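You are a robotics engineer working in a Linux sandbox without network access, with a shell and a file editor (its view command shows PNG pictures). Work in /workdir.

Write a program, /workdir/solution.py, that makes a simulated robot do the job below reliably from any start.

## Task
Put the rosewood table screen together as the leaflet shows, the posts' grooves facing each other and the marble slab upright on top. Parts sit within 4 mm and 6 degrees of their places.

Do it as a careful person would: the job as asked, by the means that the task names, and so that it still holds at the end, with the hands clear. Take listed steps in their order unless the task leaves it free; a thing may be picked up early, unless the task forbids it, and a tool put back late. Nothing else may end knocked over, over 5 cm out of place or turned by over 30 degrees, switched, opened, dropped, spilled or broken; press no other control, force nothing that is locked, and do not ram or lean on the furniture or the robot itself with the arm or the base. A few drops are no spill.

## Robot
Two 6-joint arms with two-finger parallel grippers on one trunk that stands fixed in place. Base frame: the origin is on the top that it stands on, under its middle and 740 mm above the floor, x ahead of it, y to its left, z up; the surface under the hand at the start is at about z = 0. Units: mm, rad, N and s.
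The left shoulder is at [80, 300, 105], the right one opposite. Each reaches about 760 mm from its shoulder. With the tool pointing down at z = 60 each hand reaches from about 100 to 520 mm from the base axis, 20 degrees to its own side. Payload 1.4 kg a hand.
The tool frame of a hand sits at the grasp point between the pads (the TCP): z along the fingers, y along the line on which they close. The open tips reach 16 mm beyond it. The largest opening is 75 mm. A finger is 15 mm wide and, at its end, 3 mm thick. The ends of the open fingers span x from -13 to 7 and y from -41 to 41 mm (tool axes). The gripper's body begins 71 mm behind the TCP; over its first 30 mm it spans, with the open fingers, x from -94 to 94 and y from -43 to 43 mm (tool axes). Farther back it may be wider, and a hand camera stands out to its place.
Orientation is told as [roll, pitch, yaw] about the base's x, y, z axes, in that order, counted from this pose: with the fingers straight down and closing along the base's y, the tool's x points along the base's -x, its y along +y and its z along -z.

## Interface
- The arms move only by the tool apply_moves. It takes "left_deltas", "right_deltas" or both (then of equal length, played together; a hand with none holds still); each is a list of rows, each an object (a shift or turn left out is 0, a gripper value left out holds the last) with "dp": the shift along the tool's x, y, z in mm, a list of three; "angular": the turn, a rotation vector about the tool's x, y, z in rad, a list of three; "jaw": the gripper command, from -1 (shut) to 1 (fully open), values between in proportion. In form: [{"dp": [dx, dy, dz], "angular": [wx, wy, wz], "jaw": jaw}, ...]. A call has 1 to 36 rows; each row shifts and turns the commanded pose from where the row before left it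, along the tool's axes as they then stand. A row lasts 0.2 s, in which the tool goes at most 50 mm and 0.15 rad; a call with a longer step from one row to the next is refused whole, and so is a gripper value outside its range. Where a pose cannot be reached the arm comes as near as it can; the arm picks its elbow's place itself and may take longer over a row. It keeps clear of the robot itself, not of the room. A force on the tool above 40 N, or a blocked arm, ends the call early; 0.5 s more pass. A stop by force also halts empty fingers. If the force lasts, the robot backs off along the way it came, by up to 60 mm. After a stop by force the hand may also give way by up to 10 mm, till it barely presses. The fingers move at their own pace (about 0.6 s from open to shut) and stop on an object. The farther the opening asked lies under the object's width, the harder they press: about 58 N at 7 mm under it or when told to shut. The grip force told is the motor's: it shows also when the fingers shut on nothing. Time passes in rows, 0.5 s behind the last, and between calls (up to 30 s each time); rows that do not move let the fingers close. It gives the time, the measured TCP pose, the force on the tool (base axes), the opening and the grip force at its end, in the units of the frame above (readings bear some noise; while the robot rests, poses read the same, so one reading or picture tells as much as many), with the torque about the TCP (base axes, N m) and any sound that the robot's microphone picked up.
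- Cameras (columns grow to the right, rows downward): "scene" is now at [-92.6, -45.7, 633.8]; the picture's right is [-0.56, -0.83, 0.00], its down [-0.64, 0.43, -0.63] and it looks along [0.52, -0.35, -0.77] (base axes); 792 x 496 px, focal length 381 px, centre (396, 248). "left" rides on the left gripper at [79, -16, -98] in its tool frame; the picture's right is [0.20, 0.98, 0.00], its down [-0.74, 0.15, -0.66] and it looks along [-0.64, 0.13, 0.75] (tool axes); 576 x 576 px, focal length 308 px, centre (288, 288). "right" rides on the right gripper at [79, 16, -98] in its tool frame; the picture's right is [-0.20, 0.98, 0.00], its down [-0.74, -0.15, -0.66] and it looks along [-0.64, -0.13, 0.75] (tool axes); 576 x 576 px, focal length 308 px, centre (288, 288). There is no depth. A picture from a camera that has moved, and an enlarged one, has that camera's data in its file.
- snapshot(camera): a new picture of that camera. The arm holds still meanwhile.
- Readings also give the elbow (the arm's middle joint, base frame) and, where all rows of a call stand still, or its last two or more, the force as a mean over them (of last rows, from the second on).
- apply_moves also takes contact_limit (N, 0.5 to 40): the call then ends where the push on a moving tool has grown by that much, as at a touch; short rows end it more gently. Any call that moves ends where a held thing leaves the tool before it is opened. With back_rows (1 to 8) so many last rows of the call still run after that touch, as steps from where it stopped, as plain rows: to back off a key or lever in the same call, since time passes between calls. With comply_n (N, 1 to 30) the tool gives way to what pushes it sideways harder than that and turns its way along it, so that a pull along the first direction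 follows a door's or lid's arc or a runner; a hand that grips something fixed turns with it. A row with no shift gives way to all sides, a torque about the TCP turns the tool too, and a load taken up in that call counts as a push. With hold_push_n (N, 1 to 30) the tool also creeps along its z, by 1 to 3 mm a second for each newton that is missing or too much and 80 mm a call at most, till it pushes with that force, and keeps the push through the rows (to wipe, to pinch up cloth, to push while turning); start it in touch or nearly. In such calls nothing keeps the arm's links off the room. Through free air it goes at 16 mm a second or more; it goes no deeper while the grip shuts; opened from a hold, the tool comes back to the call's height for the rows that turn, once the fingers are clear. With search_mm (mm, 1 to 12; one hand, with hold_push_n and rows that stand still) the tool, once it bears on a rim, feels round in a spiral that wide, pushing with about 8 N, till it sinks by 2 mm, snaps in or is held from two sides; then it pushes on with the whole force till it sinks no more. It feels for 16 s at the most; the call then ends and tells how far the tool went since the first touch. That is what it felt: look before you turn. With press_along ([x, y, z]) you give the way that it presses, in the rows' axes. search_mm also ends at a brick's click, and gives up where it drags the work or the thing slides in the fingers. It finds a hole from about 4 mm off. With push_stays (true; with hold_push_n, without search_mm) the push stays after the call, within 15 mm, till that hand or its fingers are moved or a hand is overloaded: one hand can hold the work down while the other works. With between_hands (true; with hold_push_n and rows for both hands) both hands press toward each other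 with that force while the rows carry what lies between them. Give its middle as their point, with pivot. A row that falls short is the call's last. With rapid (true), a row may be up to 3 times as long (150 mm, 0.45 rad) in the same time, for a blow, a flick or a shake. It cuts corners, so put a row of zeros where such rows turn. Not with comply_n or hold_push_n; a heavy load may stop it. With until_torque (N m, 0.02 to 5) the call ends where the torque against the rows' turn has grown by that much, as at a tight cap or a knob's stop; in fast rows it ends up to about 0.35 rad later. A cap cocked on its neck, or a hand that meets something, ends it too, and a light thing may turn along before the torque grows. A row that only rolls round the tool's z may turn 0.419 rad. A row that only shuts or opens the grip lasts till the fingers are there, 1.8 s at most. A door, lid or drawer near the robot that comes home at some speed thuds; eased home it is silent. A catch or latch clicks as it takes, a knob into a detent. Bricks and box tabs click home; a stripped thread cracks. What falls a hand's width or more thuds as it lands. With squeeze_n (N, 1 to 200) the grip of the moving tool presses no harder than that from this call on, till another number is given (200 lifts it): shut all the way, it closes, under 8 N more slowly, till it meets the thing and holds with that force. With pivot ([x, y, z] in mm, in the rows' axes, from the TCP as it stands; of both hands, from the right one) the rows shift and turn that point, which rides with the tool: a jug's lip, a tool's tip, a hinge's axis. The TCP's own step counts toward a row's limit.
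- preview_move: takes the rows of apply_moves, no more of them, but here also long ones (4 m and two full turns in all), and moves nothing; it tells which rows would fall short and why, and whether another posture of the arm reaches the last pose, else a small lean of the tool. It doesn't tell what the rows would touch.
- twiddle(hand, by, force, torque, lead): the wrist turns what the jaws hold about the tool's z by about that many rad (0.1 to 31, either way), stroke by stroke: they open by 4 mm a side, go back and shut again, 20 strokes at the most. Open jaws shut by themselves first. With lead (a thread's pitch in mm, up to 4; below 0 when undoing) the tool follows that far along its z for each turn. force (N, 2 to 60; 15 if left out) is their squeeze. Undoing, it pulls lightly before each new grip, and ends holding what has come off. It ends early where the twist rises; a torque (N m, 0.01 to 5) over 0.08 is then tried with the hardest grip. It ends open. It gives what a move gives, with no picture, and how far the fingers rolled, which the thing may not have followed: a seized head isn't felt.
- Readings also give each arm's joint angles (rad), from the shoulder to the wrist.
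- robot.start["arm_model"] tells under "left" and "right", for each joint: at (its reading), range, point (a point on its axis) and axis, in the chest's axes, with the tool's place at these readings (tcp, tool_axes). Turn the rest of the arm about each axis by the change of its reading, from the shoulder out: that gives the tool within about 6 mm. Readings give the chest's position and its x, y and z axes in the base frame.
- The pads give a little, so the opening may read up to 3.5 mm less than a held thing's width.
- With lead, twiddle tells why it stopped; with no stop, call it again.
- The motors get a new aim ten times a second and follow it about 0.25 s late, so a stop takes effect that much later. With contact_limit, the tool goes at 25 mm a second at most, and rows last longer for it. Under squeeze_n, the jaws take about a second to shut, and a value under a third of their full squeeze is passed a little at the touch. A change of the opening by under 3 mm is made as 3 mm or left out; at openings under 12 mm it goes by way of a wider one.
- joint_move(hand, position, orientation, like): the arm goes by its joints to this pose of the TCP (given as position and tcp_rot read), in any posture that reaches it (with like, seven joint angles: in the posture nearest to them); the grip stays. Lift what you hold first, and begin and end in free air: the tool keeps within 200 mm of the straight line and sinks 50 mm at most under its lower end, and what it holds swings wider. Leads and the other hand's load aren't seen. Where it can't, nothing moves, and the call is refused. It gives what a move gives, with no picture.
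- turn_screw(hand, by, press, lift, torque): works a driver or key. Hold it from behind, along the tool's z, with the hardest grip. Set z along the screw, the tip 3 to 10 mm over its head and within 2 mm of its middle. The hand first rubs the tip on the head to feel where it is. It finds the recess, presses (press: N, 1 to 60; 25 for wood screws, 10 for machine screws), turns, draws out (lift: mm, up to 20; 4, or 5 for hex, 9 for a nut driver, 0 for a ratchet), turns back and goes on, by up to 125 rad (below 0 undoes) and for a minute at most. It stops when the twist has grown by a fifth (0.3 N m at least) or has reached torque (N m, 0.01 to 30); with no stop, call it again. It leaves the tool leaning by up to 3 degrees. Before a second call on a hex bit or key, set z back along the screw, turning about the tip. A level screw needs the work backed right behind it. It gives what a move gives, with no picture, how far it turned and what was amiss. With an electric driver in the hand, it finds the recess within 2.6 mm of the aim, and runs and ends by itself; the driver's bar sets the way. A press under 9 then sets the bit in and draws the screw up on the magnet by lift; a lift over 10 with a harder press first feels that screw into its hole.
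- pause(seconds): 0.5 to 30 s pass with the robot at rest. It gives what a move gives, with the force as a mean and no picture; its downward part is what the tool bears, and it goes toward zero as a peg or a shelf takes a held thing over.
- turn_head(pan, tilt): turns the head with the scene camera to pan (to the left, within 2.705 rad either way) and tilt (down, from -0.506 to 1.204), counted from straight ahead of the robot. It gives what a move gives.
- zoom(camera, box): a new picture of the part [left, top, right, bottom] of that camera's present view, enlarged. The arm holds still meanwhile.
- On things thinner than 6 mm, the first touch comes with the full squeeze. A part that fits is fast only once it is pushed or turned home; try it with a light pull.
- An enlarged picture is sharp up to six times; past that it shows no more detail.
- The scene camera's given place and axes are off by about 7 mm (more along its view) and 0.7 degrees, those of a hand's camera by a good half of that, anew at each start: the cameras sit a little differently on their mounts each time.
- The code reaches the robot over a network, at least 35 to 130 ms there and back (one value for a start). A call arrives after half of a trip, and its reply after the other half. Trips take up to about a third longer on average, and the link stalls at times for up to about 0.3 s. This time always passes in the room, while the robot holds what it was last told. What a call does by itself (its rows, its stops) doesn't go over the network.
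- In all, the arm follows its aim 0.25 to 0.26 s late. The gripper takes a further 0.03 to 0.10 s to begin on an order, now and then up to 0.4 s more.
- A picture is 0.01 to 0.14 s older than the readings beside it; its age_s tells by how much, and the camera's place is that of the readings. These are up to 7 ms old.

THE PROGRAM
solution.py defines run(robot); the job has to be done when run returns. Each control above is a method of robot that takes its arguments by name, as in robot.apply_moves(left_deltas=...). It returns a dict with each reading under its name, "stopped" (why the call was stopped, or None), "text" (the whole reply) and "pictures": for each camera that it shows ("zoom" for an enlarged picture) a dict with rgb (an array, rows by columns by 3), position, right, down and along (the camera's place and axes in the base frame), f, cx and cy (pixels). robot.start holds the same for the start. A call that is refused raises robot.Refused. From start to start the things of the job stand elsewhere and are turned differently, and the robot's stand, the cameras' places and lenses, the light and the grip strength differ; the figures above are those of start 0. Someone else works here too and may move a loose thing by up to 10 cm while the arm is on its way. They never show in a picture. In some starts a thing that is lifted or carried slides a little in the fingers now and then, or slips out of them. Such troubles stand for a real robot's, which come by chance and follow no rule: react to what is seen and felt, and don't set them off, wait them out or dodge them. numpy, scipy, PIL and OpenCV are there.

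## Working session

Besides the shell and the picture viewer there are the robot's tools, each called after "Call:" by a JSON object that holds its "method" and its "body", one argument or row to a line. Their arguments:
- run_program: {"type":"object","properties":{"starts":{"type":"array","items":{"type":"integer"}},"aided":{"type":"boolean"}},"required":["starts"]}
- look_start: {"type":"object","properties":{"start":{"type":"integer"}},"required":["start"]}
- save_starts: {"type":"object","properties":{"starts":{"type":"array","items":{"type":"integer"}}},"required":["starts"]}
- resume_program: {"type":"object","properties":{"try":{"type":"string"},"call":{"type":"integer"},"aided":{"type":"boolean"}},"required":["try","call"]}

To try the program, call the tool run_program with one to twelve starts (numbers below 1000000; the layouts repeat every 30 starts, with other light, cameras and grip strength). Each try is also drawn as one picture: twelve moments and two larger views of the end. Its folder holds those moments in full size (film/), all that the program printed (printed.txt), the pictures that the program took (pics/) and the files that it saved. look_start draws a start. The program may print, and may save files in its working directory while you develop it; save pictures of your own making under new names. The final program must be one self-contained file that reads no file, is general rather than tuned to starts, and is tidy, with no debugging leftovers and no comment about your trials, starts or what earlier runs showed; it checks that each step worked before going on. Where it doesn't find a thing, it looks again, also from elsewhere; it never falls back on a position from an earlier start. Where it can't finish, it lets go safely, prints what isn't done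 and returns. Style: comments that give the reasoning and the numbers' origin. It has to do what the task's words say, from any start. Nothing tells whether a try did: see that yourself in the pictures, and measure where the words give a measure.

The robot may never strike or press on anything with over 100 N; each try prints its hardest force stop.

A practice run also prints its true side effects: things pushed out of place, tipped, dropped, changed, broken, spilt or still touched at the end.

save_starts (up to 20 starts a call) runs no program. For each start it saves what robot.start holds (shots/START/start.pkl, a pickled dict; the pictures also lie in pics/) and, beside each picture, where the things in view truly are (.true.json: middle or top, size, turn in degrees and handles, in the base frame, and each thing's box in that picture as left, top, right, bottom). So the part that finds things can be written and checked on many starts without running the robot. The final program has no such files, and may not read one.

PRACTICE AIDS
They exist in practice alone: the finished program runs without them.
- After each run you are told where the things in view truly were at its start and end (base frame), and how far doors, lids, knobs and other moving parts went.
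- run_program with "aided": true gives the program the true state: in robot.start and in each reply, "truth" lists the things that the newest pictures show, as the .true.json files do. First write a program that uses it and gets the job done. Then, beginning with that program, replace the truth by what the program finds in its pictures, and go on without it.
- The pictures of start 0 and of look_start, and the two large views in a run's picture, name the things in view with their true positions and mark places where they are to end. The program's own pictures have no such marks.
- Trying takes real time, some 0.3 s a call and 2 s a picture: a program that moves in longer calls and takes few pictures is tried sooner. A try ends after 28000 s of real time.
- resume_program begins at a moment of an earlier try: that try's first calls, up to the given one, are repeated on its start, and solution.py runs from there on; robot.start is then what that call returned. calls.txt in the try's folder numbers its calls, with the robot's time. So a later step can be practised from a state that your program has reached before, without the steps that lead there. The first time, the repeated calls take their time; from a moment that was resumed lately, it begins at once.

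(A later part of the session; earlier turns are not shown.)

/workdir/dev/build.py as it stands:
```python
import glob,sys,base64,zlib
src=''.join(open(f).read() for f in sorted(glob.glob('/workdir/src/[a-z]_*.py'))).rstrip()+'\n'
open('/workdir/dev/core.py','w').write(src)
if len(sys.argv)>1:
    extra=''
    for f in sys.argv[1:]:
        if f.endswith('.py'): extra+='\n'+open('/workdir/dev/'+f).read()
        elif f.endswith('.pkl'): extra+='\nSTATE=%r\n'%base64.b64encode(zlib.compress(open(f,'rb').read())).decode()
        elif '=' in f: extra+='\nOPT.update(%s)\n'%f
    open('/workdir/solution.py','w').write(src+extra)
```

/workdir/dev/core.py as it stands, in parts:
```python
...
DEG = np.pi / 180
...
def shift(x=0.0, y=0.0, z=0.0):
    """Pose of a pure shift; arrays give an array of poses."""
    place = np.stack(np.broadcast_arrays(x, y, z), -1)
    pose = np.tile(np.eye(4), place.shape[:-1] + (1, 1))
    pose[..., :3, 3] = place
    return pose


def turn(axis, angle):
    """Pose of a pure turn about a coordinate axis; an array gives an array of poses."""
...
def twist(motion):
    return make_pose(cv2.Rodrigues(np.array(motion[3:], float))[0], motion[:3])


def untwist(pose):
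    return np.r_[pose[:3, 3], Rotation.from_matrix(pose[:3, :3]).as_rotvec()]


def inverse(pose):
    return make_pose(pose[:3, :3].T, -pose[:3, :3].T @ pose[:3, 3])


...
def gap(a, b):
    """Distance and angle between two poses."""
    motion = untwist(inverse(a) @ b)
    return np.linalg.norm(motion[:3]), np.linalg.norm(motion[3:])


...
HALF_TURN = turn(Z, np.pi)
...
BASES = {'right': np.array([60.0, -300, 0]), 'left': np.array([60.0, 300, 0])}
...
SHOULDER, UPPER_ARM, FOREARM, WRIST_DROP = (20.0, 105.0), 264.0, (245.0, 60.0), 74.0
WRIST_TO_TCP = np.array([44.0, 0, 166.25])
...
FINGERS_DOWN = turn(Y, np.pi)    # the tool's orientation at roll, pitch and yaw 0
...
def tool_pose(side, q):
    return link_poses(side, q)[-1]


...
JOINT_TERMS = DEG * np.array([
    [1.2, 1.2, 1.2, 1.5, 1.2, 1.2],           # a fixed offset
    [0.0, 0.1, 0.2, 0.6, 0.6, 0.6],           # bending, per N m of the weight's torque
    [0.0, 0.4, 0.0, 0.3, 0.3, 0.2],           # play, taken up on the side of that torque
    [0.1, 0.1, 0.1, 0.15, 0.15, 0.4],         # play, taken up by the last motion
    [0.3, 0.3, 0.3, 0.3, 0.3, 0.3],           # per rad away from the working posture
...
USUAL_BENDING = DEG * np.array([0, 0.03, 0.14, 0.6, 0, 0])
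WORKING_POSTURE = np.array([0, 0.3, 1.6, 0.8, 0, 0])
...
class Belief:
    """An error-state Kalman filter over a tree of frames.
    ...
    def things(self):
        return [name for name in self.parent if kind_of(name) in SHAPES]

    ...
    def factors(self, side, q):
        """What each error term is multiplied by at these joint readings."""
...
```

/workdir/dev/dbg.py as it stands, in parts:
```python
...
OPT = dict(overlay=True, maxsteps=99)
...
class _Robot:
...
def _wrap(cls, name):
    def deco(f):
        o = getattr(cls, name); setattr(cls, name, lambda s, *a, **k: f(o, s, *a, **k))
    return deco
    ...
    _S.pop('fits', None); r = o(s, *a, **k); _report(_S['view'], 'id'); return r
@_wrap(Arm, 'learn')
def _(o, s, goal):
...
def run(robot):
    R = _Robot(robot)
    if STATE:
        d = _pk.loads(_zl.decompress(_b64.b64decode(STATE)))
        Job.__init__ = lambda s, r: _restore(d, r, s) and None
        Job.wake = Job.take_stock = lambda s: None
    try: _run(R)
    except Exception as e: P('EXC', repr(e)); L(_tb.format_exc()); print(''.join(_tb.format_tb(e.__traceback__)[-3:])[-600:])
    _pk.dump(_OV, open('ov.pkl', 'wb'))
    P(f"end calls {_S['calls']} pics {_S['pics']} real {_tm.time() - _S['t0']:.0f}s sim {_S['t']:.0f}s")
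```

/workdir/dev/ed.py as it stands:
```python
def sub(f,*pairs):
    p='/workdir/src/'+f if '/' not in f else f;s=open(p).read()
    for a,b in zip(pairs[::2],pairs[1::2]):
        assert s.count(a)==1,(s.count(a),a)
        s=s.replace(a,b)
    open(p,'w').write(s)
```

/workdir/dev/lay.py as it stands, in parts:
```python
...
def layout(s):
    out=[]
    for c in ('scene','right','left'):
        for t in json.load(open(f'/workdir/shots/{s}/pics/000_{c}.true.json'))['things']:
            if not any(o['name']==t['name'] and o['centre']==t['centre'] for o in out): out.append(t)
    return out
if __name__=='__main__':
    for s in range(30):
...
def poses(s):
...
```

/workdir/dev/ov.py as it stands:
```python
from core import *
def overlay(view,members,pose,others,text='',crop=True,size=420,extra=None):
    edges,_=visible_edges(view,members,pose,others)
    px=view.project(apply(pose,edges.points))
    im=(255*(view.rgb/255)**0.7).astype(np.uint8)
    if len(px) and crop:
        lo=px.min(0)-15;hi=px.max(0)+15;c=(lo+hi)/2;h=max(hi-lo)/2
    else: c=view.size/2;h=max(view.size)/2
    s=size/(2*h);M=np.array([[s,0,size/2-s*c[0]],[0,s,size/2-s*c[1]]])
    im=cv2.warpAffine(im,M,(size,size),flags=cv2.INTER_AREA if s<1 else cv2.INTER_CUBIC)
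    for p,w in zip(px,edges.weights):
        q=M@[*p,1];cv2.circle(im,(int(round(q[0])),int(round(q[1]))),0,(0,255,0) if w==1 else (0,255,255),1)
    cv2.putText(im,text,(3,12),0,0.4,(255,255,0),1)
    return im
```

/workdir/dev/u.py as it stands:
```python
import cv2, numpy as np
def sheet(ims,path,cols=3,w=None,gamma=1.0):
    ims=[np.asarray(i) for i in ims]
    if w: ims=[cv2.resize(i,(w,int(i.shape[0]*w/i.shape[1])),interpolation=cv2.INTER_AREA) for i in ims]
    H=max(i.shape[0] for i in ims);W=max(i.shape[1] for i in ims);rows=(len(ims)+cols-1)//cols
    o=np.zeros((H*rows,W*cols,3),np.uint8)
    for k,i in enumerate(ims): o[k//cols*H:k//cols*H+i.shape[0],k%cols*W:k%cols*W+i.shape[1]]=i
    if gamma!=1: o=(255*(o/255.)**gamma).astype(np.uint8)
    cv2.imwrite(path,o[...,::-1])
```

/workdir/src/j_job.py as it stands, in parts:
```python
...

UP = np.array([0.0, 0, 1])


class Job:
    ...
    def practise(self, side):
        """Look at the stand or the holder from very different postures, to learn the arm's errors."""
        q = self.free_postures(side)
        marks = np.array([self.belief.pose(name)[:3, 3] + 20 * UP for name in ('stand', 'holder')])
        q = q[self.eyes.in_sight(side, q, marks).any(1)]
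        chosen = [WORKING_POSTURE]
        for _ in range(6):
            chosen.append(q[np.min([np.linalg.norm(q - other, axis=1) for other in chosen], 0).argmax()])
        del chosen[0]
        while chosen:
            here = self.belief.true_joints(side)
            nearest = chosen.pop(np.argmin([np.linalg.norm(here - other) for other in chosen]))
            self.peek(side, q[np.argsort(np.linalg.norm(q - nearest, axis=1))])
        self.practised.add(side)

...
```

View /tmp/a.png

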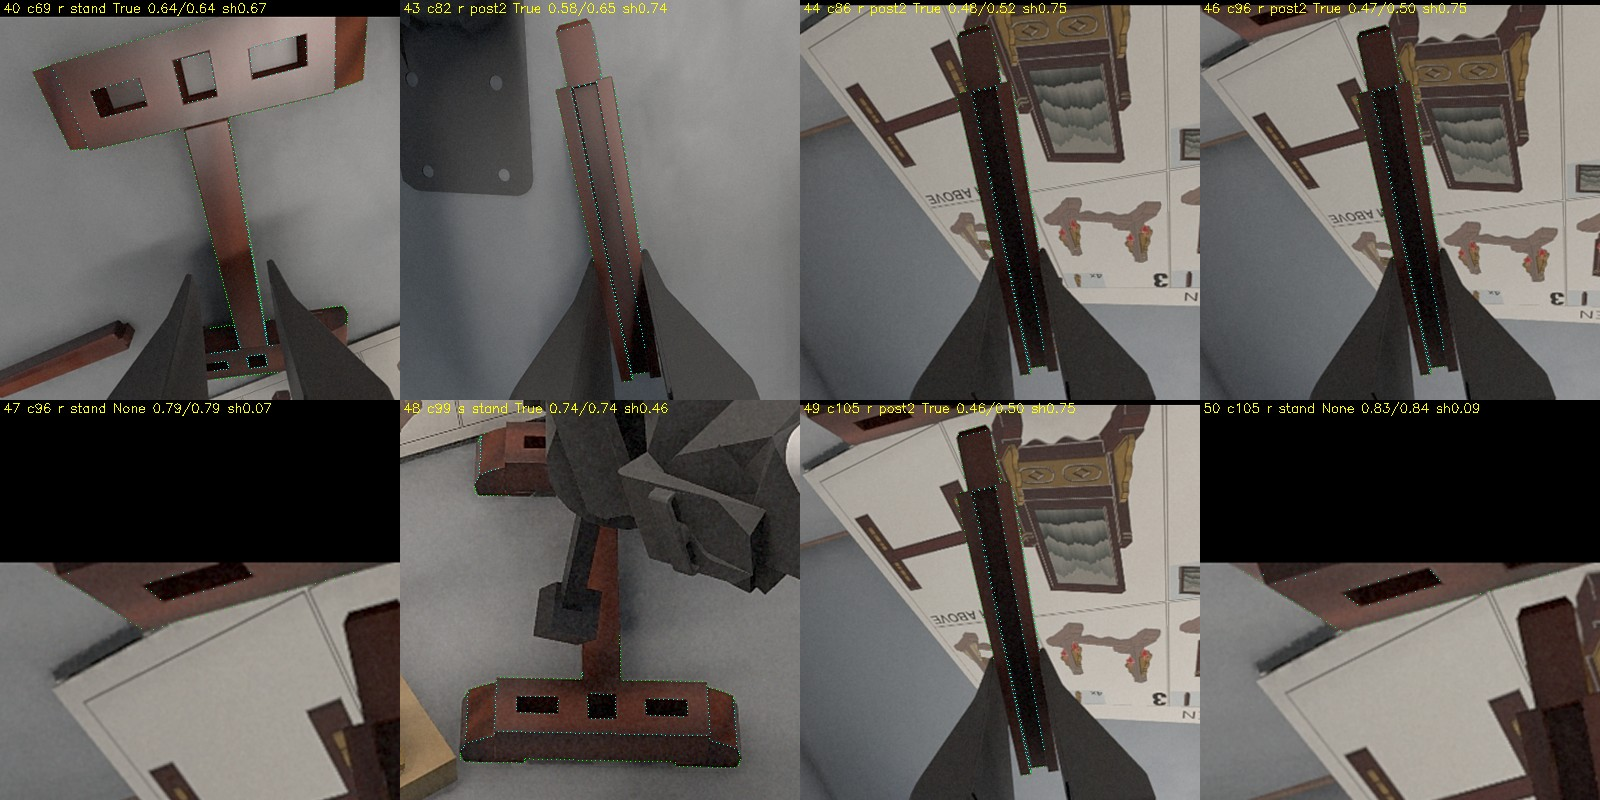

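```bash
cd /workdir/runs/013_start24; awk -F'[][]' '$2<=41' log.txt | cut -c1-150 | head -60; cd /workdir/dev; python - <<'EOF'
import pickle,numpy as np
np.set_printoptions(precision=2,suppress=True,linewidth=200)
for s in (0,20,24):
    r=pickle.load(open(f'/workdir/shots/{s}/start.pkl','rb'))
    print(s,r['arm_model']['right'] if s==24 else '', r['chest position'])
EOF
```

```text
[2]    swing right [0.01, 0.16, 1.3, 1.42, 0.01, -0.01] err mrad [  1.7 -11.7   2.7  -0.5  -1.   -3.3]
[3]    swing right [0.01, -0.35, 1.4, 1.4, 0.0, 0.0] err mrad [ 15.6   5.1  -2.4  -9.5  -9.6 -11.1]
[6]    swing left [-0.01, 0.15, 1.33, 1.4, -0.01, 0.01] err mrad [  1.6 -16.7  10.5  -9.2   0.8   0.1]
[7]    swing left [-0.01, -0.35, 1.4, 1.4, 0.0, 0.0] err mrad [  6.5  -8.4  13.5 -10.   -1.1  -3.7]
[13]   fit 0 c13 s holder id 0.43/0.62 sh0.73 f 1142 [ 0.6  2.6  6.   0.2 -0.4  1.3]
[14]   fit 1 c14 s leaflet1 id 0.73 sh0.91 f 670 [-3.3 11.1  0.8  0.2  0.  -0.1]
[17]   fit 2 c17 s leaflet2 id 0.07 sh0.50 f 1065 [ 0.4 -9.6 -0.5  0.   0.  -2.8]
[20]   fit 3 c20 s leaflet2 id 0.17 sh0.41 f 1204 [22.1  9.5 -0.2 -0.   0.   2.1]
[23]   fit 4 c23 s stand id 0.73 sh1.00 f 1425 [-6.6 -0.3  0.7  0.  -0.  -1.2]
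[24]   fit 5 c24 s rail id 0.69/0.23/0.27 sh1.00 f 1810 [10.8  3.8 -0.1  0.  -0.   1.2]
[25]   fit 6 c25 s post1 id 0.57/0.64 sh1.00 f 1818 [-0.2 -0.1  0.1 -2.  -0.1  0. ]
[28]   fit 7 c28 s post2 id 0.11/0.16 sh0.09 f 1818 [ -0.2 -17.9  -4.8  -8.3  -0.    0. ]
[31]   fit 8 c31 s post2 id 0.14/0.24 sh1.00 f 1490 [ 0.1 14.7 -7.  10.3 -0.   0. ]
[32]   fit 9 c32 s post2 id 0.18/0.14 sh1.00 f 1818 [-0.1  1.8  1.1  0.8 -0.   0. ]
[33]   fit 10 c33 s post2 id 0.12/0.12 sh1.00 f 1818 [  0.1 -25.5 -12.8   5.3  -0.    0.1]
[34]    swing right [0.17, -0.1, 2.24, 0.9, 0.97, -1.75] err mrad [ 2.8  8.   5.4 -6.4 13.3 -6.9]
[35]   fit 11 c35 r stand True 0.74/0.74 sh0.28 f 308 [-5.  -2.4 -5.2  0.4  0.6 -0.2]
[35]   fit 12 c35 r holder True 0.67/0.67 sh0.68 f 308 [-0.   0.1  2.2  0.5 -0.2 -0.1]
[35]   fit 13 c35 r rail True 0.49/0.50 sh0.25 f 308 [-0.9  0.6  0.1 -0.   0.  -0.1]
[36]   fit 14 c36 r post2 id 0.23/0.11 sh0.88 f 1544 [  0.  -11.9  -4.3 -12.4  -0.   -0. ]
[37]   fit 15 c37 r post2 id 0.22/0.22 sh1.00 f 1306 [-0.  -9.5 -5.5 -8.  -0.  -0. ]
[38]   fit 16 c38 r post2 id 0.13/0.22 sh0.76 f 1544 [ -0.  -15.6   7.6 -15.9   0.    0. ]
[39]    swing right [-1.36, -0.66, 2.16, 1.32, 0.37, -1.52] err mrad [-19.8  -4.3  -3.5  16.5  -5.9  18.4]
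[40]   fit 17 c40 r stand True 0.66/0.66 sh0.44 f 308 [18.6  4.2 -0.6  0.4 -1.  -0.9]
[40]   fit 18 c40 r post1 True 0.57/0.57 sh1.00 f 308 [-0.5 -0.9  0.1 -0.1 -0.2  0. ]
[40]   fit 19 c40 r rail True 0.82/0.86 sh0.30 f 308 [-0.3 -0.6  0.4 -0.1 -0.  -0. ]
[41]   fit 20 c41 r post2 id 0.67/0.44 sh0.56 f 842 [ 0.2  1.2 -1.5  0.8 -0.  -0.1]
[41]   at holder [301.2  13.1  10.4] rel [304.5  14.2  -0.    0.    0.   17.5]
[41]   at bracket1 [277.  -57.4  45.1] rel [-48.  -60.   20.8   0.    0.    0. ]
[41]   at bracket2 [265.  -19.3  45.1] rel [-48.  -20.   20.8   0.    0.    0. ]
[41]   at bracket3 [253.   18.9  45.1] rel [-48.   20.   20.8   0.    0.    0. ]
[41]   at bracket4 [241.   57.1  45.2] rel [-48.   60.   20.8   0.    0.    0. ]
[41]   at panel [304.6  14.2  25.2] rel [ 0.  0.  6.  0.  0. 90.]
[41]   at slab [348.8  28.   88.5] rel [46.4  0.   6.   0.   0.  90. ]
[41]   at leaflet1 [ 567.1 -124.4  132.5] rel [ 471.2 -135.2    0.    -0.    -0.   -83.6]
[41]   at stand [ 233.8 -227.5   13.8] rel [ 233.8 -227.5    0.    -0.    -0.   -96.3]
[41]   at rail [ 369.2 -349.     8. ] rel [ 369.2 -349.     0.     0.    -0.    90.2]
[41]   at post1 [ 246.7 -445.7    9. ] rel [ 234.3 -393.6    9.    79.1  -62.4   79.1]
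[41]   at post2 [ 128.9 -414.8    9. ] rel [ 116.9 -362.7    9.    78.8  -62.6   78.8]
[41] ## c41 46s plan(7s) stand:r -> ([340.0, -180.0], -15) tilt 0 drop 35
[41] ways [array([ 0.,  0., 40.]), None, None, array([ 0.,  0., 40.])]
  File "solution.py", line 2132, in run
    try: _run(R)
         ~~~~^^^
  File "solution.py", line 2008, in run
    job.step()
    ~~~~~~~~^^
  File "solution.py", line 2047, in <lambda>
    o = getattr(cls, name); setattr(cls, name, lambda s, *a, **k: f(o, s, *a, **k))
                                                                  ~^^^^^^^^^^^^^^^
  File "solution.py", line 2097, in _
    return o(s)
  File "solution.py", line 2000, in step
    return self.carry_stand(move) if move.name == 'stand' else self.place(move)
                                                               ~~~~~~~~~~^^^^^^
  File "solution.py", line 1957, in place
    raise Trouble(f'the {name} sticks {height:.0f} mm above its place')
<run_path>.Trouble: the post2 sticks 14 mm above its place

0  [-0.0, -0.1, 105.0]
20  [0.1, -0.1, 105.2]
24 {'at': [0.00663, 0.4578, 0.0, 1.28334, 1.42576, 1.56591, 0.01012], 'range': [[-2.58309, 3.01942], [-1.53589, 2.05949], [0.0, 0.0], [0.03491, 3.05433], [-1.53589, 1.53589], [0.03491, 3.10669], [-2.05949, 2.05949]], 'point': [[60.0, -300.0, -40.9], [80.0, -299.8, 0.0], [80.0, -299.8, 0.0], [196.7, -299.1, 236.8], [448.3, -297.4, 254.5], [485.9, -297.2, 179.5], [445.5, -297.3, 145.2]], 'axis': [[0.0, 0.0, 1.0], [-0.0066, 1.0, 0.0], [0.0, 0.0, 0.0], [-0.0066, 1.0, 0.0], [-0.0066, 1.0, 0.0], [-0.9997, -0.0066, 0.0252], [-0.0252, 0.0047, -0.9997]], 'slides': [False, False, False, False, False, False, False], 'tcp': [398.3, -296.5, 15.3], 'tool_axes': [[-0.9997, 0.0036, 0.0252], [0.0037, 1.0, 0.0046], [-0.0252, 0.0047, -0.9997]]} [-0.0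, 0.1, 105.0]
```

```bash
cd /workdir/dev; cat rp.py t9.py | head -60; ls ../runs/013_start24/pics | head -30; cat ../runs/013_start24/calls.txt | sed -n 30,56p | cut -c1-100; python -c "
from lay import *
for t in layout(24): print(t['name'],t['centre'],t['yaw'])" | head -12
```

```text
import json,cv2,glob,pickle,numpy as np
def pic(f):
    d=json.load(open(f[:-4]+'.json'));d['rgb']=cv2.imread(f)[...,::-1];return d
def rundir(n): return glob.glob(f'/workdir/runs/{int(n):03d}_*')[0]
import pickle,time,sys
from ov import *
from lay import poses
from u import sheet
import k0
np.set_printoptions(precision=1,suppress=True,linewidth=200)
f=sys.argv[1];s=int(f.split('start')[1]);L=pickle.load(open(f'/workdir/runs/{f}/log.pkl','rb'));P=poses(s)
B=Belief();rng=np.random.default_rng(0)
for h in SIDES: B.read_arm(h,PARKED.copy(),PARKED,75)
for n,T in P.items():
    if n in SLOTS: B.put(n,'holder',SLOTS[n],spread(0.5,0.8))
    else: B.put(n,None,shift(*rng.normal(0,3,2))@T,on_table(T,4,1.5))
ims=[];last=None
for e in L:
    cam=e['cam'];p=e['pic'];E=camera_pose(p)
    if cam=='scene':
        B.put('head',None,E,spread(.3,.03));node='scene'
        if node not in B.parent: B.put(node,'head',np.eye(4),spread([4,4,7],.5))
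    else:
        node='right camera'
        if node not in B.parent: mount=inverse(e['T'])@E;B.put(node,cam,mount,spread([2.5,2.5,4],.3))
        q=joints_for(cam,E@inverse(mount))
        if np.isnan(q).any(): continue
        a=joints_for(cam,e['cmd']);B.read_arm(cam,q,a if np.abs(a-q).max()<.05 else q,75)
        if last==e['tag'] : continue
    last=e['tag'];view=View(node,p)
    for n in ('stand','holder','post1','post2','rail'):
        t=time.time();fam=B.family(n);members=[(shape_of(m),np.eye(4) if m==n else B.local[m]) for m in fam]
        back=inverse(B.pose(node));others=[(b,back@T,2.0) for o,b,T in B.bodies() if o not in fam and not b.holds(apply(inverse(T),B.pose(node)[None,:3,3]),3)[0]]
        exp=B.relative(node,n)[0];cov=B.doubt(node,n)
        if visible_edges(view,members,exp,others)[1]<.3: continue
        fit=fit_model(view,members,exp,cov,others)
        if fit is None: continue
        d=untwist(inverse(exp)@fit.pose);m=d@np.linalg.solve(cov+np.linalg.inv(fit.information+1e-6*np.eye(6)),d)
        txt=f"{e['tag']} {n} sup {fit.support:.2f} shown {fit.shown:.2f} chi {m:.0f}"
        print(txt,d[:3],d[3:]/DEG,'sd',np.sqrt(cov.diagonal()[:3]),'%.1fs'%(time.time()-t))
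        ims.append(overlay(view,members,fit.pose,others,txt))
        if fit.support>.5: B.observe(node,n,fit.pose,fit.information)
for n in ('stand','holder','post1','post2','rail'): print(n,untwist(inverse(P[n])@B.pose(n))*[1,1,1,57,57,57])
print(untwist(inverse(mount)@B.local['right camera'])*[1,1,1,57,57,57]);print(B.terms['right']/DEG)
sheet(ims[:16],'/tmp/a.png',cols=4)
000_left.json
000_left.png
000_right.json
000_right.png
000_scene.json
000_scene.png
004_right.json
004_right.png
009_left.json
009_left.png
011_scene.json
011_scene.png
013_scene.json
013_scene.png
014_zoom.json
014_zoom.png
015_zoom.json
015_zoom.png
017_scene.json
017_scene.png
018_zoom.json
018_zoom.png
020_scene.json
020_scene.png
021_zoom.json
021_zoom.png
023_scene.json
023_scene.png
024_zoom.json
024_zoom.png
30 25.8 s snapshot
31 25.9 s zoom
32 26.2 s zoom
33 26.7 s zoom
34 32.5 s apply_moves
35 32.6 s snapshot
36 33.8 s zoom
37 34.1 s zoom
38 34.5 s zoom
39 39.4 s apply_moves
40 39.4 s snapshot
41 40.5 s zoom
42 51.3 s apply_moves
43 51.4 s snapshot
44 57.0 s apply_moves
45 57.0 s snapshot
46 60.6 s apply_moves
47 60.7 s snapshot
48 68.1 s apply_moves
49 68.2 s snapshot
50 70.9 s apply_moves
51 70.9 s snapshot
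52 75.6 s apply_moves
53 75.7 s snapshot
54 84.3 s apply_moves
55 90.3 s apply_moves
56 90.4 s zoom
screen stand [243.0, -223.0, 14.0] -96.0
grooved post [140.0, -411.0, 9.0] 103.0
grooved post [258.0, -441.0, 9.0] 104.0
carved bracket [247.0, 62.0, 46.0] -162.0
carved bracket [260.0, 24.0, 46.0] -162.0
carved bracket [272.0, -14.0, 46.0] -162.0
carved bracket [284.0, -52.0, 46.0] -162.0
carved panel [312.0, 19.0, 25.0] -72.0
cross rail [379.0, -343.0, 8.0] 91.0
marble slab [355.0, 34.0, 89.0] -72.0
small block [378.0, 275.0, 11.0] 10.0
large cap block [413.0, 360.0, 18.0] -82.0
```

```bash
cd /workdir/dev; python - <<'EOF'
from ed import sub
sub('j_job.py',"UP = np.array([0.0, 0, 1])\n","UP = np.array([0.0, 0, 1])\nPRACTICE_VIEWS = 6\n","""        chosen = [WORKING_POSTURE]
        for _ in range(6):""","""        chosen = [WORKING_POSTURE]
        for _ in range(PRACTICE_VIEWS):""")
sub('/workdir/dev/dbg.py',"@_wrap(Arm, 'learn')","""_OBS = []
@_wrap(Belief, 'observe')
def _(o, s, observer, name, measured, information):
    side = observer.split()[0]
    _OBS.append(dict(call=_S['calls'], observer=observer, name=name, measured=measured, information=information, parent=s.parent[name], local=s.local[name], cam=s.local[observer],
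                     head=s.local['head'], joints=dict(s.joints), lag=dict(s.lag), load=dict(s.load)))
    return o(s, observer, name, measured, information)
@_wrap(Arm, 'learn')""","    _pk.dump(_OV, open('ov.pkl', 'wb'))","    _pk.dump(_OV, open('ov.pkl', 'wb')); _pk.dump(_OBS, open('obs.pkl', 'wb'))",
"    R = _Robot(robot)\n","    R = _Robot(robot)\n    globals().update({k: v for k, v in OPT.items() if k.isupper()})\n",
"print(''.join(_tb.format_tb(e.__traceback__)[-3:])[-600:])","isinstance(e, (Trouble, SystemError)) or print(''.join(_tb.format_tb(e.__traceback__)[-2:])[-400:])")
EOF
python build.py dbg.py maxsteps=1 PRACTICE_VIEWS=18
```

```text
(no output)
```

Call:
{"method": "run_program", "body": {
  "starts": [24,5,13]
}}

```text
start 24: the program ran to its end; ended at 112 s after 79 calls; force stops 0; side effects: none; picture: runs/014_start24/film.png
truly, at the start (base frame, mm): screen stand middle [243.0, -223.0, 14.0], turned -96.0 degrees; grooved post middle [140.0, -411.0, 9.0], turned 103.0 degrees; grooved post middle [258.0, -441.0, 9.0], turned 104.0 degrees; carved bracket middle [247.0, 62.0, 46.0], turned -162.0 degrees; carved bracket middle [260.0, 24.0, 46.0], turned -162.0 degrees; carved bracket middle [272.0, -14.0, 46.0], turned -162.0 degrees; carved bracket middle [284.0, -52.0, 46.0], turned -162.0 degrees; carved panel middle [312.0, 19.0, 25.0], turned -72.0 degrees; cross rail middle [379.0, -343.0, 8.0], turned 91.0 degrees; marble slab middle [355.0, 34.0, 89.0], turned -72.0 degrees; small block middle [378.0, 275.0, 11.0], turned 10.0 degrees; large cap block middle [413.0, 360.0, 18.0], turned -82.0 degrees; small block middle [388.0, 210.0, 11.0], turned -76.0 degrees; small block middle [306.0, 307.0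, 11.0], turned -87.0 degrees; small block middle [306.0, 239.0, 11.0], turned -99.0 degrees; small block middle [306.0, 375.0, 11.0], turned -6.0 degrees
truly, at the end (base frame, mm): screen stand middle [243.0, -223.0, 14.0], turned -96.0 degrees; grooved post middle [140.0, -411.0, 9.0], turned 103.0 degrees; grooved post middle [258.0, -441.0, 9.0], turned 104.0 degrees; carved bracket middle [247.0, 62.0, 46.0], turned -162.0 degrees; carved bracket middle [260.0, 24.0, 46.0], turned -162.0 degrees; carved bracket middle [272.0, -14.0, 46.0], turned -162.0 degrees; carved bracket middle [284.0, -52.0, 46.0], turned -162.0 degrees; carved panel middle [312.0, 19.0, 25.0], turned -72.0 degrees; cross rail middle [379.0, -343.0, 8.0], turned 91.0 degrees; marble slab middle [355.0, 34.0, 89.0], turned -72.0 degrees; small block middle [306.0, 239.0, 11.0], turned -99.0 degrees; large cap block middle [413.0, 360.0, 18.0], turned -82.0 degrees; column plinth middle [328.0, 500.0, 69.0], turned -90.0 degrees; leaflet middle [560.0, -119.0, 133.0], turned -83.0 degrees; slotted holder middle [308.0, 18.0, 11.0], turned -72.0 degrees; leaflet middle [602.0, 500.0, 133.0], turned -90.0 degrees
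c41 48s plan(7s) stand:r -> ([340.0, -180.0], -15) tilt 0 drop 35
EXC SystemError('max steps')
end calls 79 pics 44 real 113s sim 112s

start 5: the program ran to its end; ended at 103 s after 62 calls; force stops 0; side effects: none; picture: runs/014_start5/film.png
truly, at the start (base frame, mm): screen stand middle [304.0, -107.0, 14.0], turned 171.0 degrees; grooved post middle [335.0, -412.0, 9.0], turned 91.0 degrees; grooved post middle [200.0, -392.0, 9.0], turned 59.0 degrees; carved bracket middle [324.0, 147.0, 46.0], turned -173.0 degrees; carved bracket middle [329.0, 107.0, 46.0], turned -173.0 degrees; carved bracket middle [334.0, 67.0, 46.0], turned -173.0 degrees; carved bracket middle [338.0, 28.0, 46.0], turned -173.0 degrees; carved panel middle [379.0, 93.0, 25.0], turned -83.0 degrees; cross rail middle [346.0, -259.0, 8.0], turned -137.0 degrees; marble slab middle [425.0, 98.0, 89.0], turned -83.0 degrees; small block middle [378.0, 325.0, 11.0], turned 10.0 degrees; small block middle [388.0, 260.0, 11.0], turned -76.0 degrees; small block middle [306.0, 289.0, 11.0], turned -99.0 degrees; large cap block middle [413.0, 410.0, 18.0], turned -82.0 degrees; small block middle [306.0, 357.0, 11.0], turned -87.0 degrees; small block middle [306.0, 425.0, 11.0], turned -6.0 degrees
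truly, at the end (base frame, mm): screen stand middle [304.0, -107.0, 14.0], turned 171.0 degrees; grooved post middle [335.0, -412.0, 9.0], turned 91.0 degrees; grooved post middle [200.0, -392.0, 9.0], turned 59.0 degrees; carved bracket middle [324.0, 147.0, 46.0], turned -173.0 degrees; carved bracket middle [329.0, 107.0, 46.0], turned -173.0 degrees; carved bracket middle [334.0, 67.0, 46.0], turned -173.0 degrees; carved bracket middle [338.0, 28.0, 46.0], turned -173.0 degrees; carved panel middle [379.0, 93.0, 25.0], turned -83.0 degrees; cross rail middle [346.0, -259.0, 8.0], turned -137.0 degrees; marble slab middle [425.0, 98.0, 89.0], turned -83.0 degrees; small block middle [306.0, 289.0, 11.0], turned -99.0 degrees; small block middle [238.0, 289.0, 11.0], turned -102.0 degrees; small block middle [306.0, 357.0, 11.0], turned -87.0 degrees; small block middle [238.0, 357.0, 11.0], turned 5.0 degrees; small block middle [378.0, 325.0, 11.0], turned 10.0 degrees; small block middle [388.0, 260.0, 11.0], turned -76.0 degrees
c25 41s plan(19s) stand:r -> ([280.0, -100.0], -165) tilt 0 drop 0
EXC SystemError('max steps')
end calls 62 pics 32 real 112s sim 103s

start 13: the program ran to its end; ended at 135 s after 80 calls; force stops 0; side effects: none; picture: runs/014_start13/film.png
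truly, at the start (base frame, mm): screen stand middle [317.0, -216.0, 14.0], turned 180.0 degrees; grooved post middle [169.0, -403.0, 9.0], turned 62.0 degrees; grooved post middle [257.0, -445.0, 9.0], turned 100.0 degrees; carved bracket middle [210.0, 65.0, 46.0], turned 152.0 degrees; carved bracket middle [191.0, 29.0, 46.0], turned 152.0 degrees; carved bracket middle [172.0, -6.0, 46.0], turned 152.0 degrees; carved bracket middle [153.0, -41.0, 46.0], turned 152.0 degrees; carved panel middle [224.0, -11.0, 25.0], turned -118.0 degrees; cross rail middle [408.0, -417.0, 8.0], turned -69.0 degrees; marble slab middle [264.0, -33.0, 89.0], turned -118.0 degrees; small block middle [378.0, 275.0, 11.0], turned 10.0 degrees; large cap block middle [413.0, 360.0, 18.0], turned -82.0 degrees; small block middle [388.0, 210.0, 11.0], turned -76.0 degrees; small block middle [306.0, 307.0, 11.0], turned -87.0 degrees; small block middle [306.0, 239.0, 11.0], turned -99.0 degrees; small block middle [306.0, 375.0, 11.0], turned -6.0 degrees
truly, at the end (base frame, mm): screen stand middle [317.0, -216.0, 14.0], turned 180.0 degrees; grooved post middle [169.0, -403.0, 9.0], turned 62.0 degrees; grooved post middle [257.0, -445.0, 9.0], turned 100.0 degrees; carved bracket middle [210.0, 65.0, 46.0], turned 152.0 degrees; carved bracket middle [191.0, 29.0, 46.0], turned 152.0 degrees; carved bracket middle [172.0, -6.0, 46.0], turned 152.0 degrees; carved bracket middle [153.0, -41.0, 46.0], turned 152.0 degrees; carved panel middle [224.0, -11.0, 25.0], turned -118.0 degrees; cross rail middle [408.0, -417.0, 8.0], turned -69.0 degrees; marble slab middle [264.0, -33.0, 89.0], turned -118.0 degrees; slotted holder middle [220.0, -9.0, 11.0], turned -118.0 degrees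; small block middle [238.0, 239.0, 11.0], turned -102.0 degrees; small block middle [306.0, 239.0, 11.0], turned -99.0 degrees; small block middle [238.0, 307.0, 11.0], turned 5.0 degrees; small block middle [388.0, 210.0, 11.0], turned -76.0 degrees; small block middle [306.0, 307.0, 11.0], turned -87.0 degrees
c36 60s plan(21s) stand:r -> ([340.0, -220.0], 165) tilt 0 drop 0
EXC SystemError('max steps')
end calls 80 pics 40 real 133s sim 135s
```

```bash
cd /workdir/dev; export OMP_NUM_THREADS=1 OPENBLAS_NUM_THREADS=1; cat > b1.py <<'EOF'
import pickle,sys
from core import *
from lay import poses
from scipy.optimize import least_squares
np.set_printoptions(precision=2,suppress=True,linewidth=200)
def fit(run,s,base=0,links=0,quiet=False,scale=np.ones(6)):
    O=[o for o in pickle.load(open(f'/workdir/runs/{run}/obs.pkl','rb')) if o['observer']=='right camera' and o['name'] in('stand','holder','rail')]
    P=poses(s);B=Belief();names=['stand','holder','rail'];cam0=O[0]['cam'];calls=sorted({o['call'] for o in O})
    for n in names:
        f=[o for o in O if o['name']==n]
        if f and gap(f[-1]['local'],P[n])[1]>2: P[n]=P[n]@HALF_TURN
    for o in O:
        B.lag['right']=o['lag']['right'];o['F']=B.factors('right',o['joints']['right']);w,V=np.linalg.eigh(o['information']);o['W']=(V*np.sqrt(np.maximum(w,0))).T
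    def unpack(x):
        return x[:30].reshape(5,6)*JOINT_TERMS[:5]*scale[:5,None],x[30:36]*np.r_[2.5,2.5,5,.3*DEG,.3*DEG,.3*DEG],x[36:45].reshape(3,3)*[15,15,3*DEG],x[45:51]*base*np.r_[8,8,8,.3*DEG,.3*DEG,.3*DEG],x[51:].reshape(-1,6)*JOINT_TERMS[5]*scale[5]
    def res(x):
        t,c,th,b,r=unpack(x);out=[x];t=t.copy();t[1]+=USUAL_BENDING
        for o in O:
            q=o['joints']['right']+(t*o['F'][:5]).sum(0)+r[calls.index(o['call'])]
            E=shift(*BASES['right'])@twist(b)@shift(*-BASES['right'])@tool_pose('right',q)@cam0@twist(c);k=names.index(o['name'])
            T=shift(th[k,0],th[k,1])@P[o['name']]@turn(Z,th[k,2])
            out.append(o['W']@untwist(inverse(inverse(E)@T)@o['measured']))
        return np.concatenate(out)
    r=least_squares(res,np.zeros(51+6*len(calls)),method='lm');t,c,th,b,rest=unpack(r.x)
    ld=np.linalg.slogdet(r.jac.T@r.jac)[1]
    print(run,'base',base,'views',len(calls),'obs',len(O),'cost %.0f prior %.0f evid %.0f'%(2*r.cost,(r.x**2).sum(),2*r.cost+ld))
    if not quiet:
        print(' things',(th*[1,1,57]).ravel(),'base',b*[1,1,1,57,57,57]);print(' cam',c*[1,1,1,57,57,57]);print(t/DEG);print(' rest rms',np.sqrt((rest**2).mean(0))/DEG)
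if __name__=='__main__':
  for run,s in (('014_start24',24),('014_start5',5),('014_start13',13)):
    for base in (0,1): fit(run,s,base)
EOF
python b1.py
```

```text
014_start24 base 0 views 20 obs 42 cost 206 prior 56 evid 861
 things [-10.69  -4.29   0.41 -12.14  -3.86   0.15  -9.86  -4.67  -0.05] base [ 0.  0. -0.  0. -0. -0.]
 cam [-2.19  1.65 -6.18 -0.21 -0.07 -0.13]
[[-0.2  -0.4  -0.31  1.56 -0.47  1.93]
 [-0.    0.03  0.12  0.05  0.1   0.  ]
 [-0.   -0.04  0.   -0.01  0.02  0.01]
 [-0.05 -0.04 -0.05  0.02 -0.02 -0.03]
 [ 0.05  0.05  0.12  0.31 -0.15  0.04]]
 rest rms [0.08 0.06 0.07 0.11 0.12 0.1 ]
014_start24 base 1 views 20 obs 42 cost 190 prior 44 evid 856
 things [-6.22 -2.04  0.39 -7.56 -1.65  0.13 -5.41 -2.49 -0.07] base [ 5.46  1.76 -1.41 -0.12 -0.23 -0.01]
 cam [-2.3   1.73 -6.27 -0.24 -0.05 -0.1 ]
[[-0.19 -0.33 -0.01  1.9  -0.33  1.87]
 [-0.    0.03  0.01 -0.04  0.13 -0.  ]
 [ 0.   -0.04  0.   -0.    0.1   0.  ]
 [-0.05 -0.04 -0.05  0.01 -0.04 -0.04]
 [ 0.    0.07  0.16  0.25 -0.08  0.03]]
 rest rms [0.07 0.05 0.07 0.09 0.07 0.1 ]
014_start5 base 0 views 18 obs 42 cost 410 prior 143 evid 1052
 things [ 5.02 -0.21  0.62  3.63  0.03 -0.26  5.11 -0.61  0.19] base [-0. -0. -0.  0. -0. -0.]
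 cam [-3.27 -1.17 -5.65  0.01 -0.07  0.18]
[[ 0.23  0.12 -0.55 -1.77 -0.86 -1.32]
 [ 0.    0.02  0.07 -0.14 -0.53 -0.  ]
 [ 0.   -0.15 -0.   -0.03  0.04 -0.  ]
 [-0.06 -0.05  0.1  -0.06 -0.1  -0.18]
 [ 0.21  0.03 -0.19  0.46  0.22  0.06]]
 rest rms [0.14 0.1  0.11 0.17 0.24 0.24]
014_start5 base 1 views 18 obs 42 cost 306 prior 58 evid 959
 things [ 1.3  -0.46  0.42  0.62 -0.47 -0.46  0.86 -1.02  0.01] base [-0.79  0.55  0.13  0.11 -0.97  0.01]
 cam [-3.21 -0.96 -5.23 -0.04  0.01  0.26]
[[ 0.13  0.35  0.24 -1.7  -0.43 -1.49]
 [-0.    0.02 -0.03 -0.25  0.04  0.01]
 [-0.    0.01 -0.    0.04  0.11  0.02]
 [-0.09 -0.01  0.02 -0.02 -0.06 -0.11]
 [-0.04 -0.02 -0.11  0.19 -0.07  0.02]]
 rest rms [0.1  0.05 0.06 0.12 0.07 0.13]
014_start13 base 0 views 19 obs 41 cost 384 prior 130 evid 997
 things [-13.67   3.31  -0.02 -15.24   3.7   -0.17 -13.61   2.92  -0.16] base [ 0. -0.  0.  0.  0.  0.]
 cam [ 0.31 -1.01  1.9   0.24  0.05  0.13]
[[-0.66  0.14 -1.41  2.81  2.2  -1.27]
 [-0.   -0.01  0.26 -0.09 -0.62 -0.01]
 [ 0.    0.02  0.    0.07  0.15 -0.02]
 [ 0.    0.11  0.01  0.01 -0.03  0.01]
 [ 0.11  0.   -0.13  0.61  0.23  0.04]]
 rest rms [0.13 0.09 0.11 0.18 0.23 0.12]
014_start13 base 1 views 19 obs 41 cost 302 prior 70 evid 927
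 things [ -8.84   2.04   0.12 -10.92   2.21  -0.05  -8.33   1.88  -0.04] base [ 7.99 -1.74 -3.62 -0.02 -0.66 -0.03]
 cam [ 0.09 -0.76  1.51  0.27  0.04  0.14]
[[-0.5   0.4  -0.67  3.69  2.45 -1.28]
 [-0.    0.   -0.   -0.15 -0.1  -0.01]
 [-0.    0.04 -0.    0.08  0.14 -0.02]
 [-0.01  0.05 -0.   -0.02 -0.   -0.01]
 [-0.05  0.02 -0.05  0.25 -0.07  0.05]]
 rest rms [0.11 0.06 0.06 0.12 0.11 0.09]
```

```bash
cd /workdir/dev; export OMP_NUM_THREADS=1 OPENBLAS_NUM_THREADS=1; cat > b2.py <<'EOF'
import pickle,sys
from core import *
from lay import poses
from scipy.optimize import least_squares
np.set_printoptions(precision=2,suppress=True,linewidth=200)
def fk(q,g):
    t=shift(*BASES['right'])@twist(g[0])@turn(Z,q[0])
    u=t@shift(SHOULDER[0],0,SHOULDER[1])@twist(g[1])@turn(Y,q[1])
    f=u@shift(z=UPPER_ARM)@twist(g[2])@turn(Y,q[2]-np.pi/2)
    p=f@shift(FOREARM[0],0,FOREARM[1])@twist(g[3])@turn(Y,q[3]-np.pi/2)
    s=p@shift(z=-WRIST_DROP)@twist(g[4])@turn(X,q[4])
    return s@twist(g[5])@turn(Z,q[5])@FINGERS_DOWN@shift(*WRIST_TO_TCP)
def fit(run,s,label,base=(15,1),links=(0,0),quiet=False,scale=np.ones(6),things=(.4,.3)):
    O=[o for o in pickle.load(open(f'/workdir/runs/{run}/obs.pkl','rb')) if o['observer']=='right camera' and o['name'] in('stand','holder','rail')]
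    P=poses(s);B=Belief();names=['stand','holder','rail'];cam0=O[0]['cam'];calls=sorted({o['call'] for o in O});scale=np.array(scale)
    for n in names:
        f=[o for o in O if o['name']==n]
        if f and gap(f[-1]['local'],P[n])[1]>2: P[n]=P[n]@HALF_TURN
    for o in O:
        B.lag['right']=o['lag']['right'];o['F']=B.factors('right',o['joints']['right']);w,V=np.linalg.eigh(o['information']);o['W']=(V*np.sqrt(np.maximum(w,0))).T
    G=np.array([np.repeat(base,3)]+[np.repeat(links,3)]*5)*[1,1,1,DEG,DEG,DEG]
    def unpack(x):
        return x[:30].reshape(5,6)*JOINT_TERMS[:5]*scale[:5,None],x[30:36]*np.r_[2.5,2.5,5,.3*DEG,.3*DEG,.3*DEG],x[36:45].reshape(3,3)*[things[0],things[0],things[1]*DEG],x[45:81].reshape(6,6)*G,x[81:].reshape(-1,6)*JOINT_TERMS[5]*scale[5]
    def obs(x,sel=None):
        t,c,th,g,r=unpack(x);out=[];t=t.copy();t[1]+=USUAL_BENDING;C={}
        for o in O:
            if o['call'] not in C: C[o['call']]=inverse(fk(o['joints']['right']+(t*o['F'][:5]).sum(0)+r[calls.index(o['call'])],g)@cam0@twist(c))
            k=names.index(o['name']);T=shift(th[k,0],th[k,1])@P[o['name']]@turn(Z,th[k,2]);D=inverse(C[o['call']]@T)@o['measured']
            out.append(o['W']@np.r_[D[:3,3],cv2.Rodrigues(D[:3,:3])[0].ravel()])
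        return np.concatenate(out)
    x=np.zeros(81+6*len(calls));own=np.repeat([calls.index(o['call']) for o in O],6)
    for it in range(3):
        r0=obs(x);J=np.zeros((len(r0),len(x)))
        for k in range(81): J[:,k]=(obs(x+1e-3*np.eye(len(x))[k])-r0)/1e-3
        for k in range(6):
            d=np.zeros(len(x));d[81+k::6]=1e-3;J[np.arange(len(r0)),81+6*own+k]=(obs(x+d)-r0)/1e-3
        H=J.T@J+np.eye(len(x));x=x-np.linalg.solve(H,J.T@r0+x)
    cost=(obs(x)**2).sum()+x@x;t,c,th,g,rest=unpack(x);ev=cost+np.linalg.slogdet(H)[1]
    if not quiet:
        print(run,label,'cost %.0f prior %.0f evid %.0f'%(cost,x@x,ev))
        print(' things',(th*[1,1,57]).ravel(),'base',g[0]*[1,1,1,57,57,57]);print(' cam',c*[1,1,1,57,57,57]);print(t/DEG);print(' rest rms',np.sqrt((rest**2).mean(0))/DEG)
        if links[0]: print(g[1:]*[1,1,1,57,57,57])
        q=np.array([0.007,0.459,1.283,1.431,0,0]);print(' err at start',untwist(fk(q+t[0],g)@inverse(fk(q,0*g)))[3:]/DEG,(fk(q+t[0],g)-fk(q,0*g))[:3,3])
    return ev
R=(('014_start24',24),('014_start5',5),('014_start13',13))
if __name__=='__main__':
  for run,s in R: fit(run,s,'base')
  for lab,k in (('base',{}),('links',dict(links=(1,.2))),('nobend',dict(scale=[1,.2,1,1,1,1])),('noplay',dict(scale=[1,1,.2,1,1,1])),('nolag',dict(scale=[1,1,1,.3,1,1])),('norad',dict(scale=[1,1,1,1,.3,1])),('rest.5',dict(scale=[1,1,1,1,1,.5]))):
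    print(lab,[round(fit(run,s,lab,quiet=True,**k)) for run,s in R])
EOF
time python b2.py
```

```text
014_start24 base cost 197 prior 50 evid 832
 things [-0.    0.31  0.14 -0.28  0.4  -0.12  0.27 -0.72 -0.31] base [11.44  4.83 -1.43 -0.13 -0.25 -0.18]
 cam [-2.3   1.73 -6.26 -0.24 -0.05 -0.1 ]
[[-0.27 -0.32  0.02  1.9  -0.32  1.86]
 [ 0.    0.03  0.01 -0.04  0.13 -0.  ]
 [ 0.   -0.04  0.   -0.    0.11  0.  ]
 [-0.05 -0.03 -0.05  0.01 -0.04 -0.04]
 [-0.    0.07  0.16  0.25 -0.08  0.03]]
 rest rms [0.07 0.05 0.08 0.09 0.06 0.1 ]
 err at start [-0.37  1.36  1.42] [2.85 0.09 3.55]
014_start5 base cost 302 prior 54 evid 925
 things [ 0.36  0.2   0.39 -0.2   0.16 -0.49 -0.16 -0.36 -0.02] base [-1.45  1.42  0.15  0.14 -1.08  0.05]
 cam [-3.2  -0.94 -5.19 -0.04  0.02  0.27]
[[ 0.07  0.37  0.31 -1.69 -0.39 -1.51]
 [ 0.    0.02 -0.03 -0.26  0.11  0.01]
 [ 0.    0.03  0.    0.04  0.12  0.02]
 [-0.09 -0.01  0.02 -0.02 -0.05 -0.1 ]
 [-0.07 -0.03 -0.12  0.16 -0.11  0.01]]
 rest rms [0.09 0.05 0.06 0.11 0.07 0.12]
 err at start [-0.26 -2.09 -1.39] [2.23 1.89 1.95]
014_start13 base cost 307 prior 74 evid 901
 things [ 0.51 -0.01 -0.12 -0.68  0.55 -0.29  0.16 -0.54 -0.27] base [17.23 -2.77 -3.63 -0.02 -0.72 -0.32]
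 cam [ 0.07 -0.74  1.5   0.27  0.04  0.14]
[[-0.46  0.41 -0.6   3.69  2.47 -1.29]
 [ 0.    0.01 -0.01 -0.15 -0.06 -0.01]
 [ 0.    0.05  0.    0.08  0.14 -0.02]
 [-0.02  0.05 -0.01 -0.02 -0.   -0.01]
 [-0.06  0.03 -0.05  0.23 -0.1   0.05]]
 rest rms [0.1  0.06 0.06 0.12 0.11 0.09]
 err at start [ 2.38  2.81 -2.2 ] [2.88 0.94 4.21]
base [832, 925, 901]
links [845, 933, 907]
nobend [827, 920, 897]
noplay [829, 920, 899]
nolag [826, 920, 894]
norad [828, 919, 896]
rest.5 [805, 921, 904]
real	0m28.899s
user	0m28.746s
sys	0m0.128s
```

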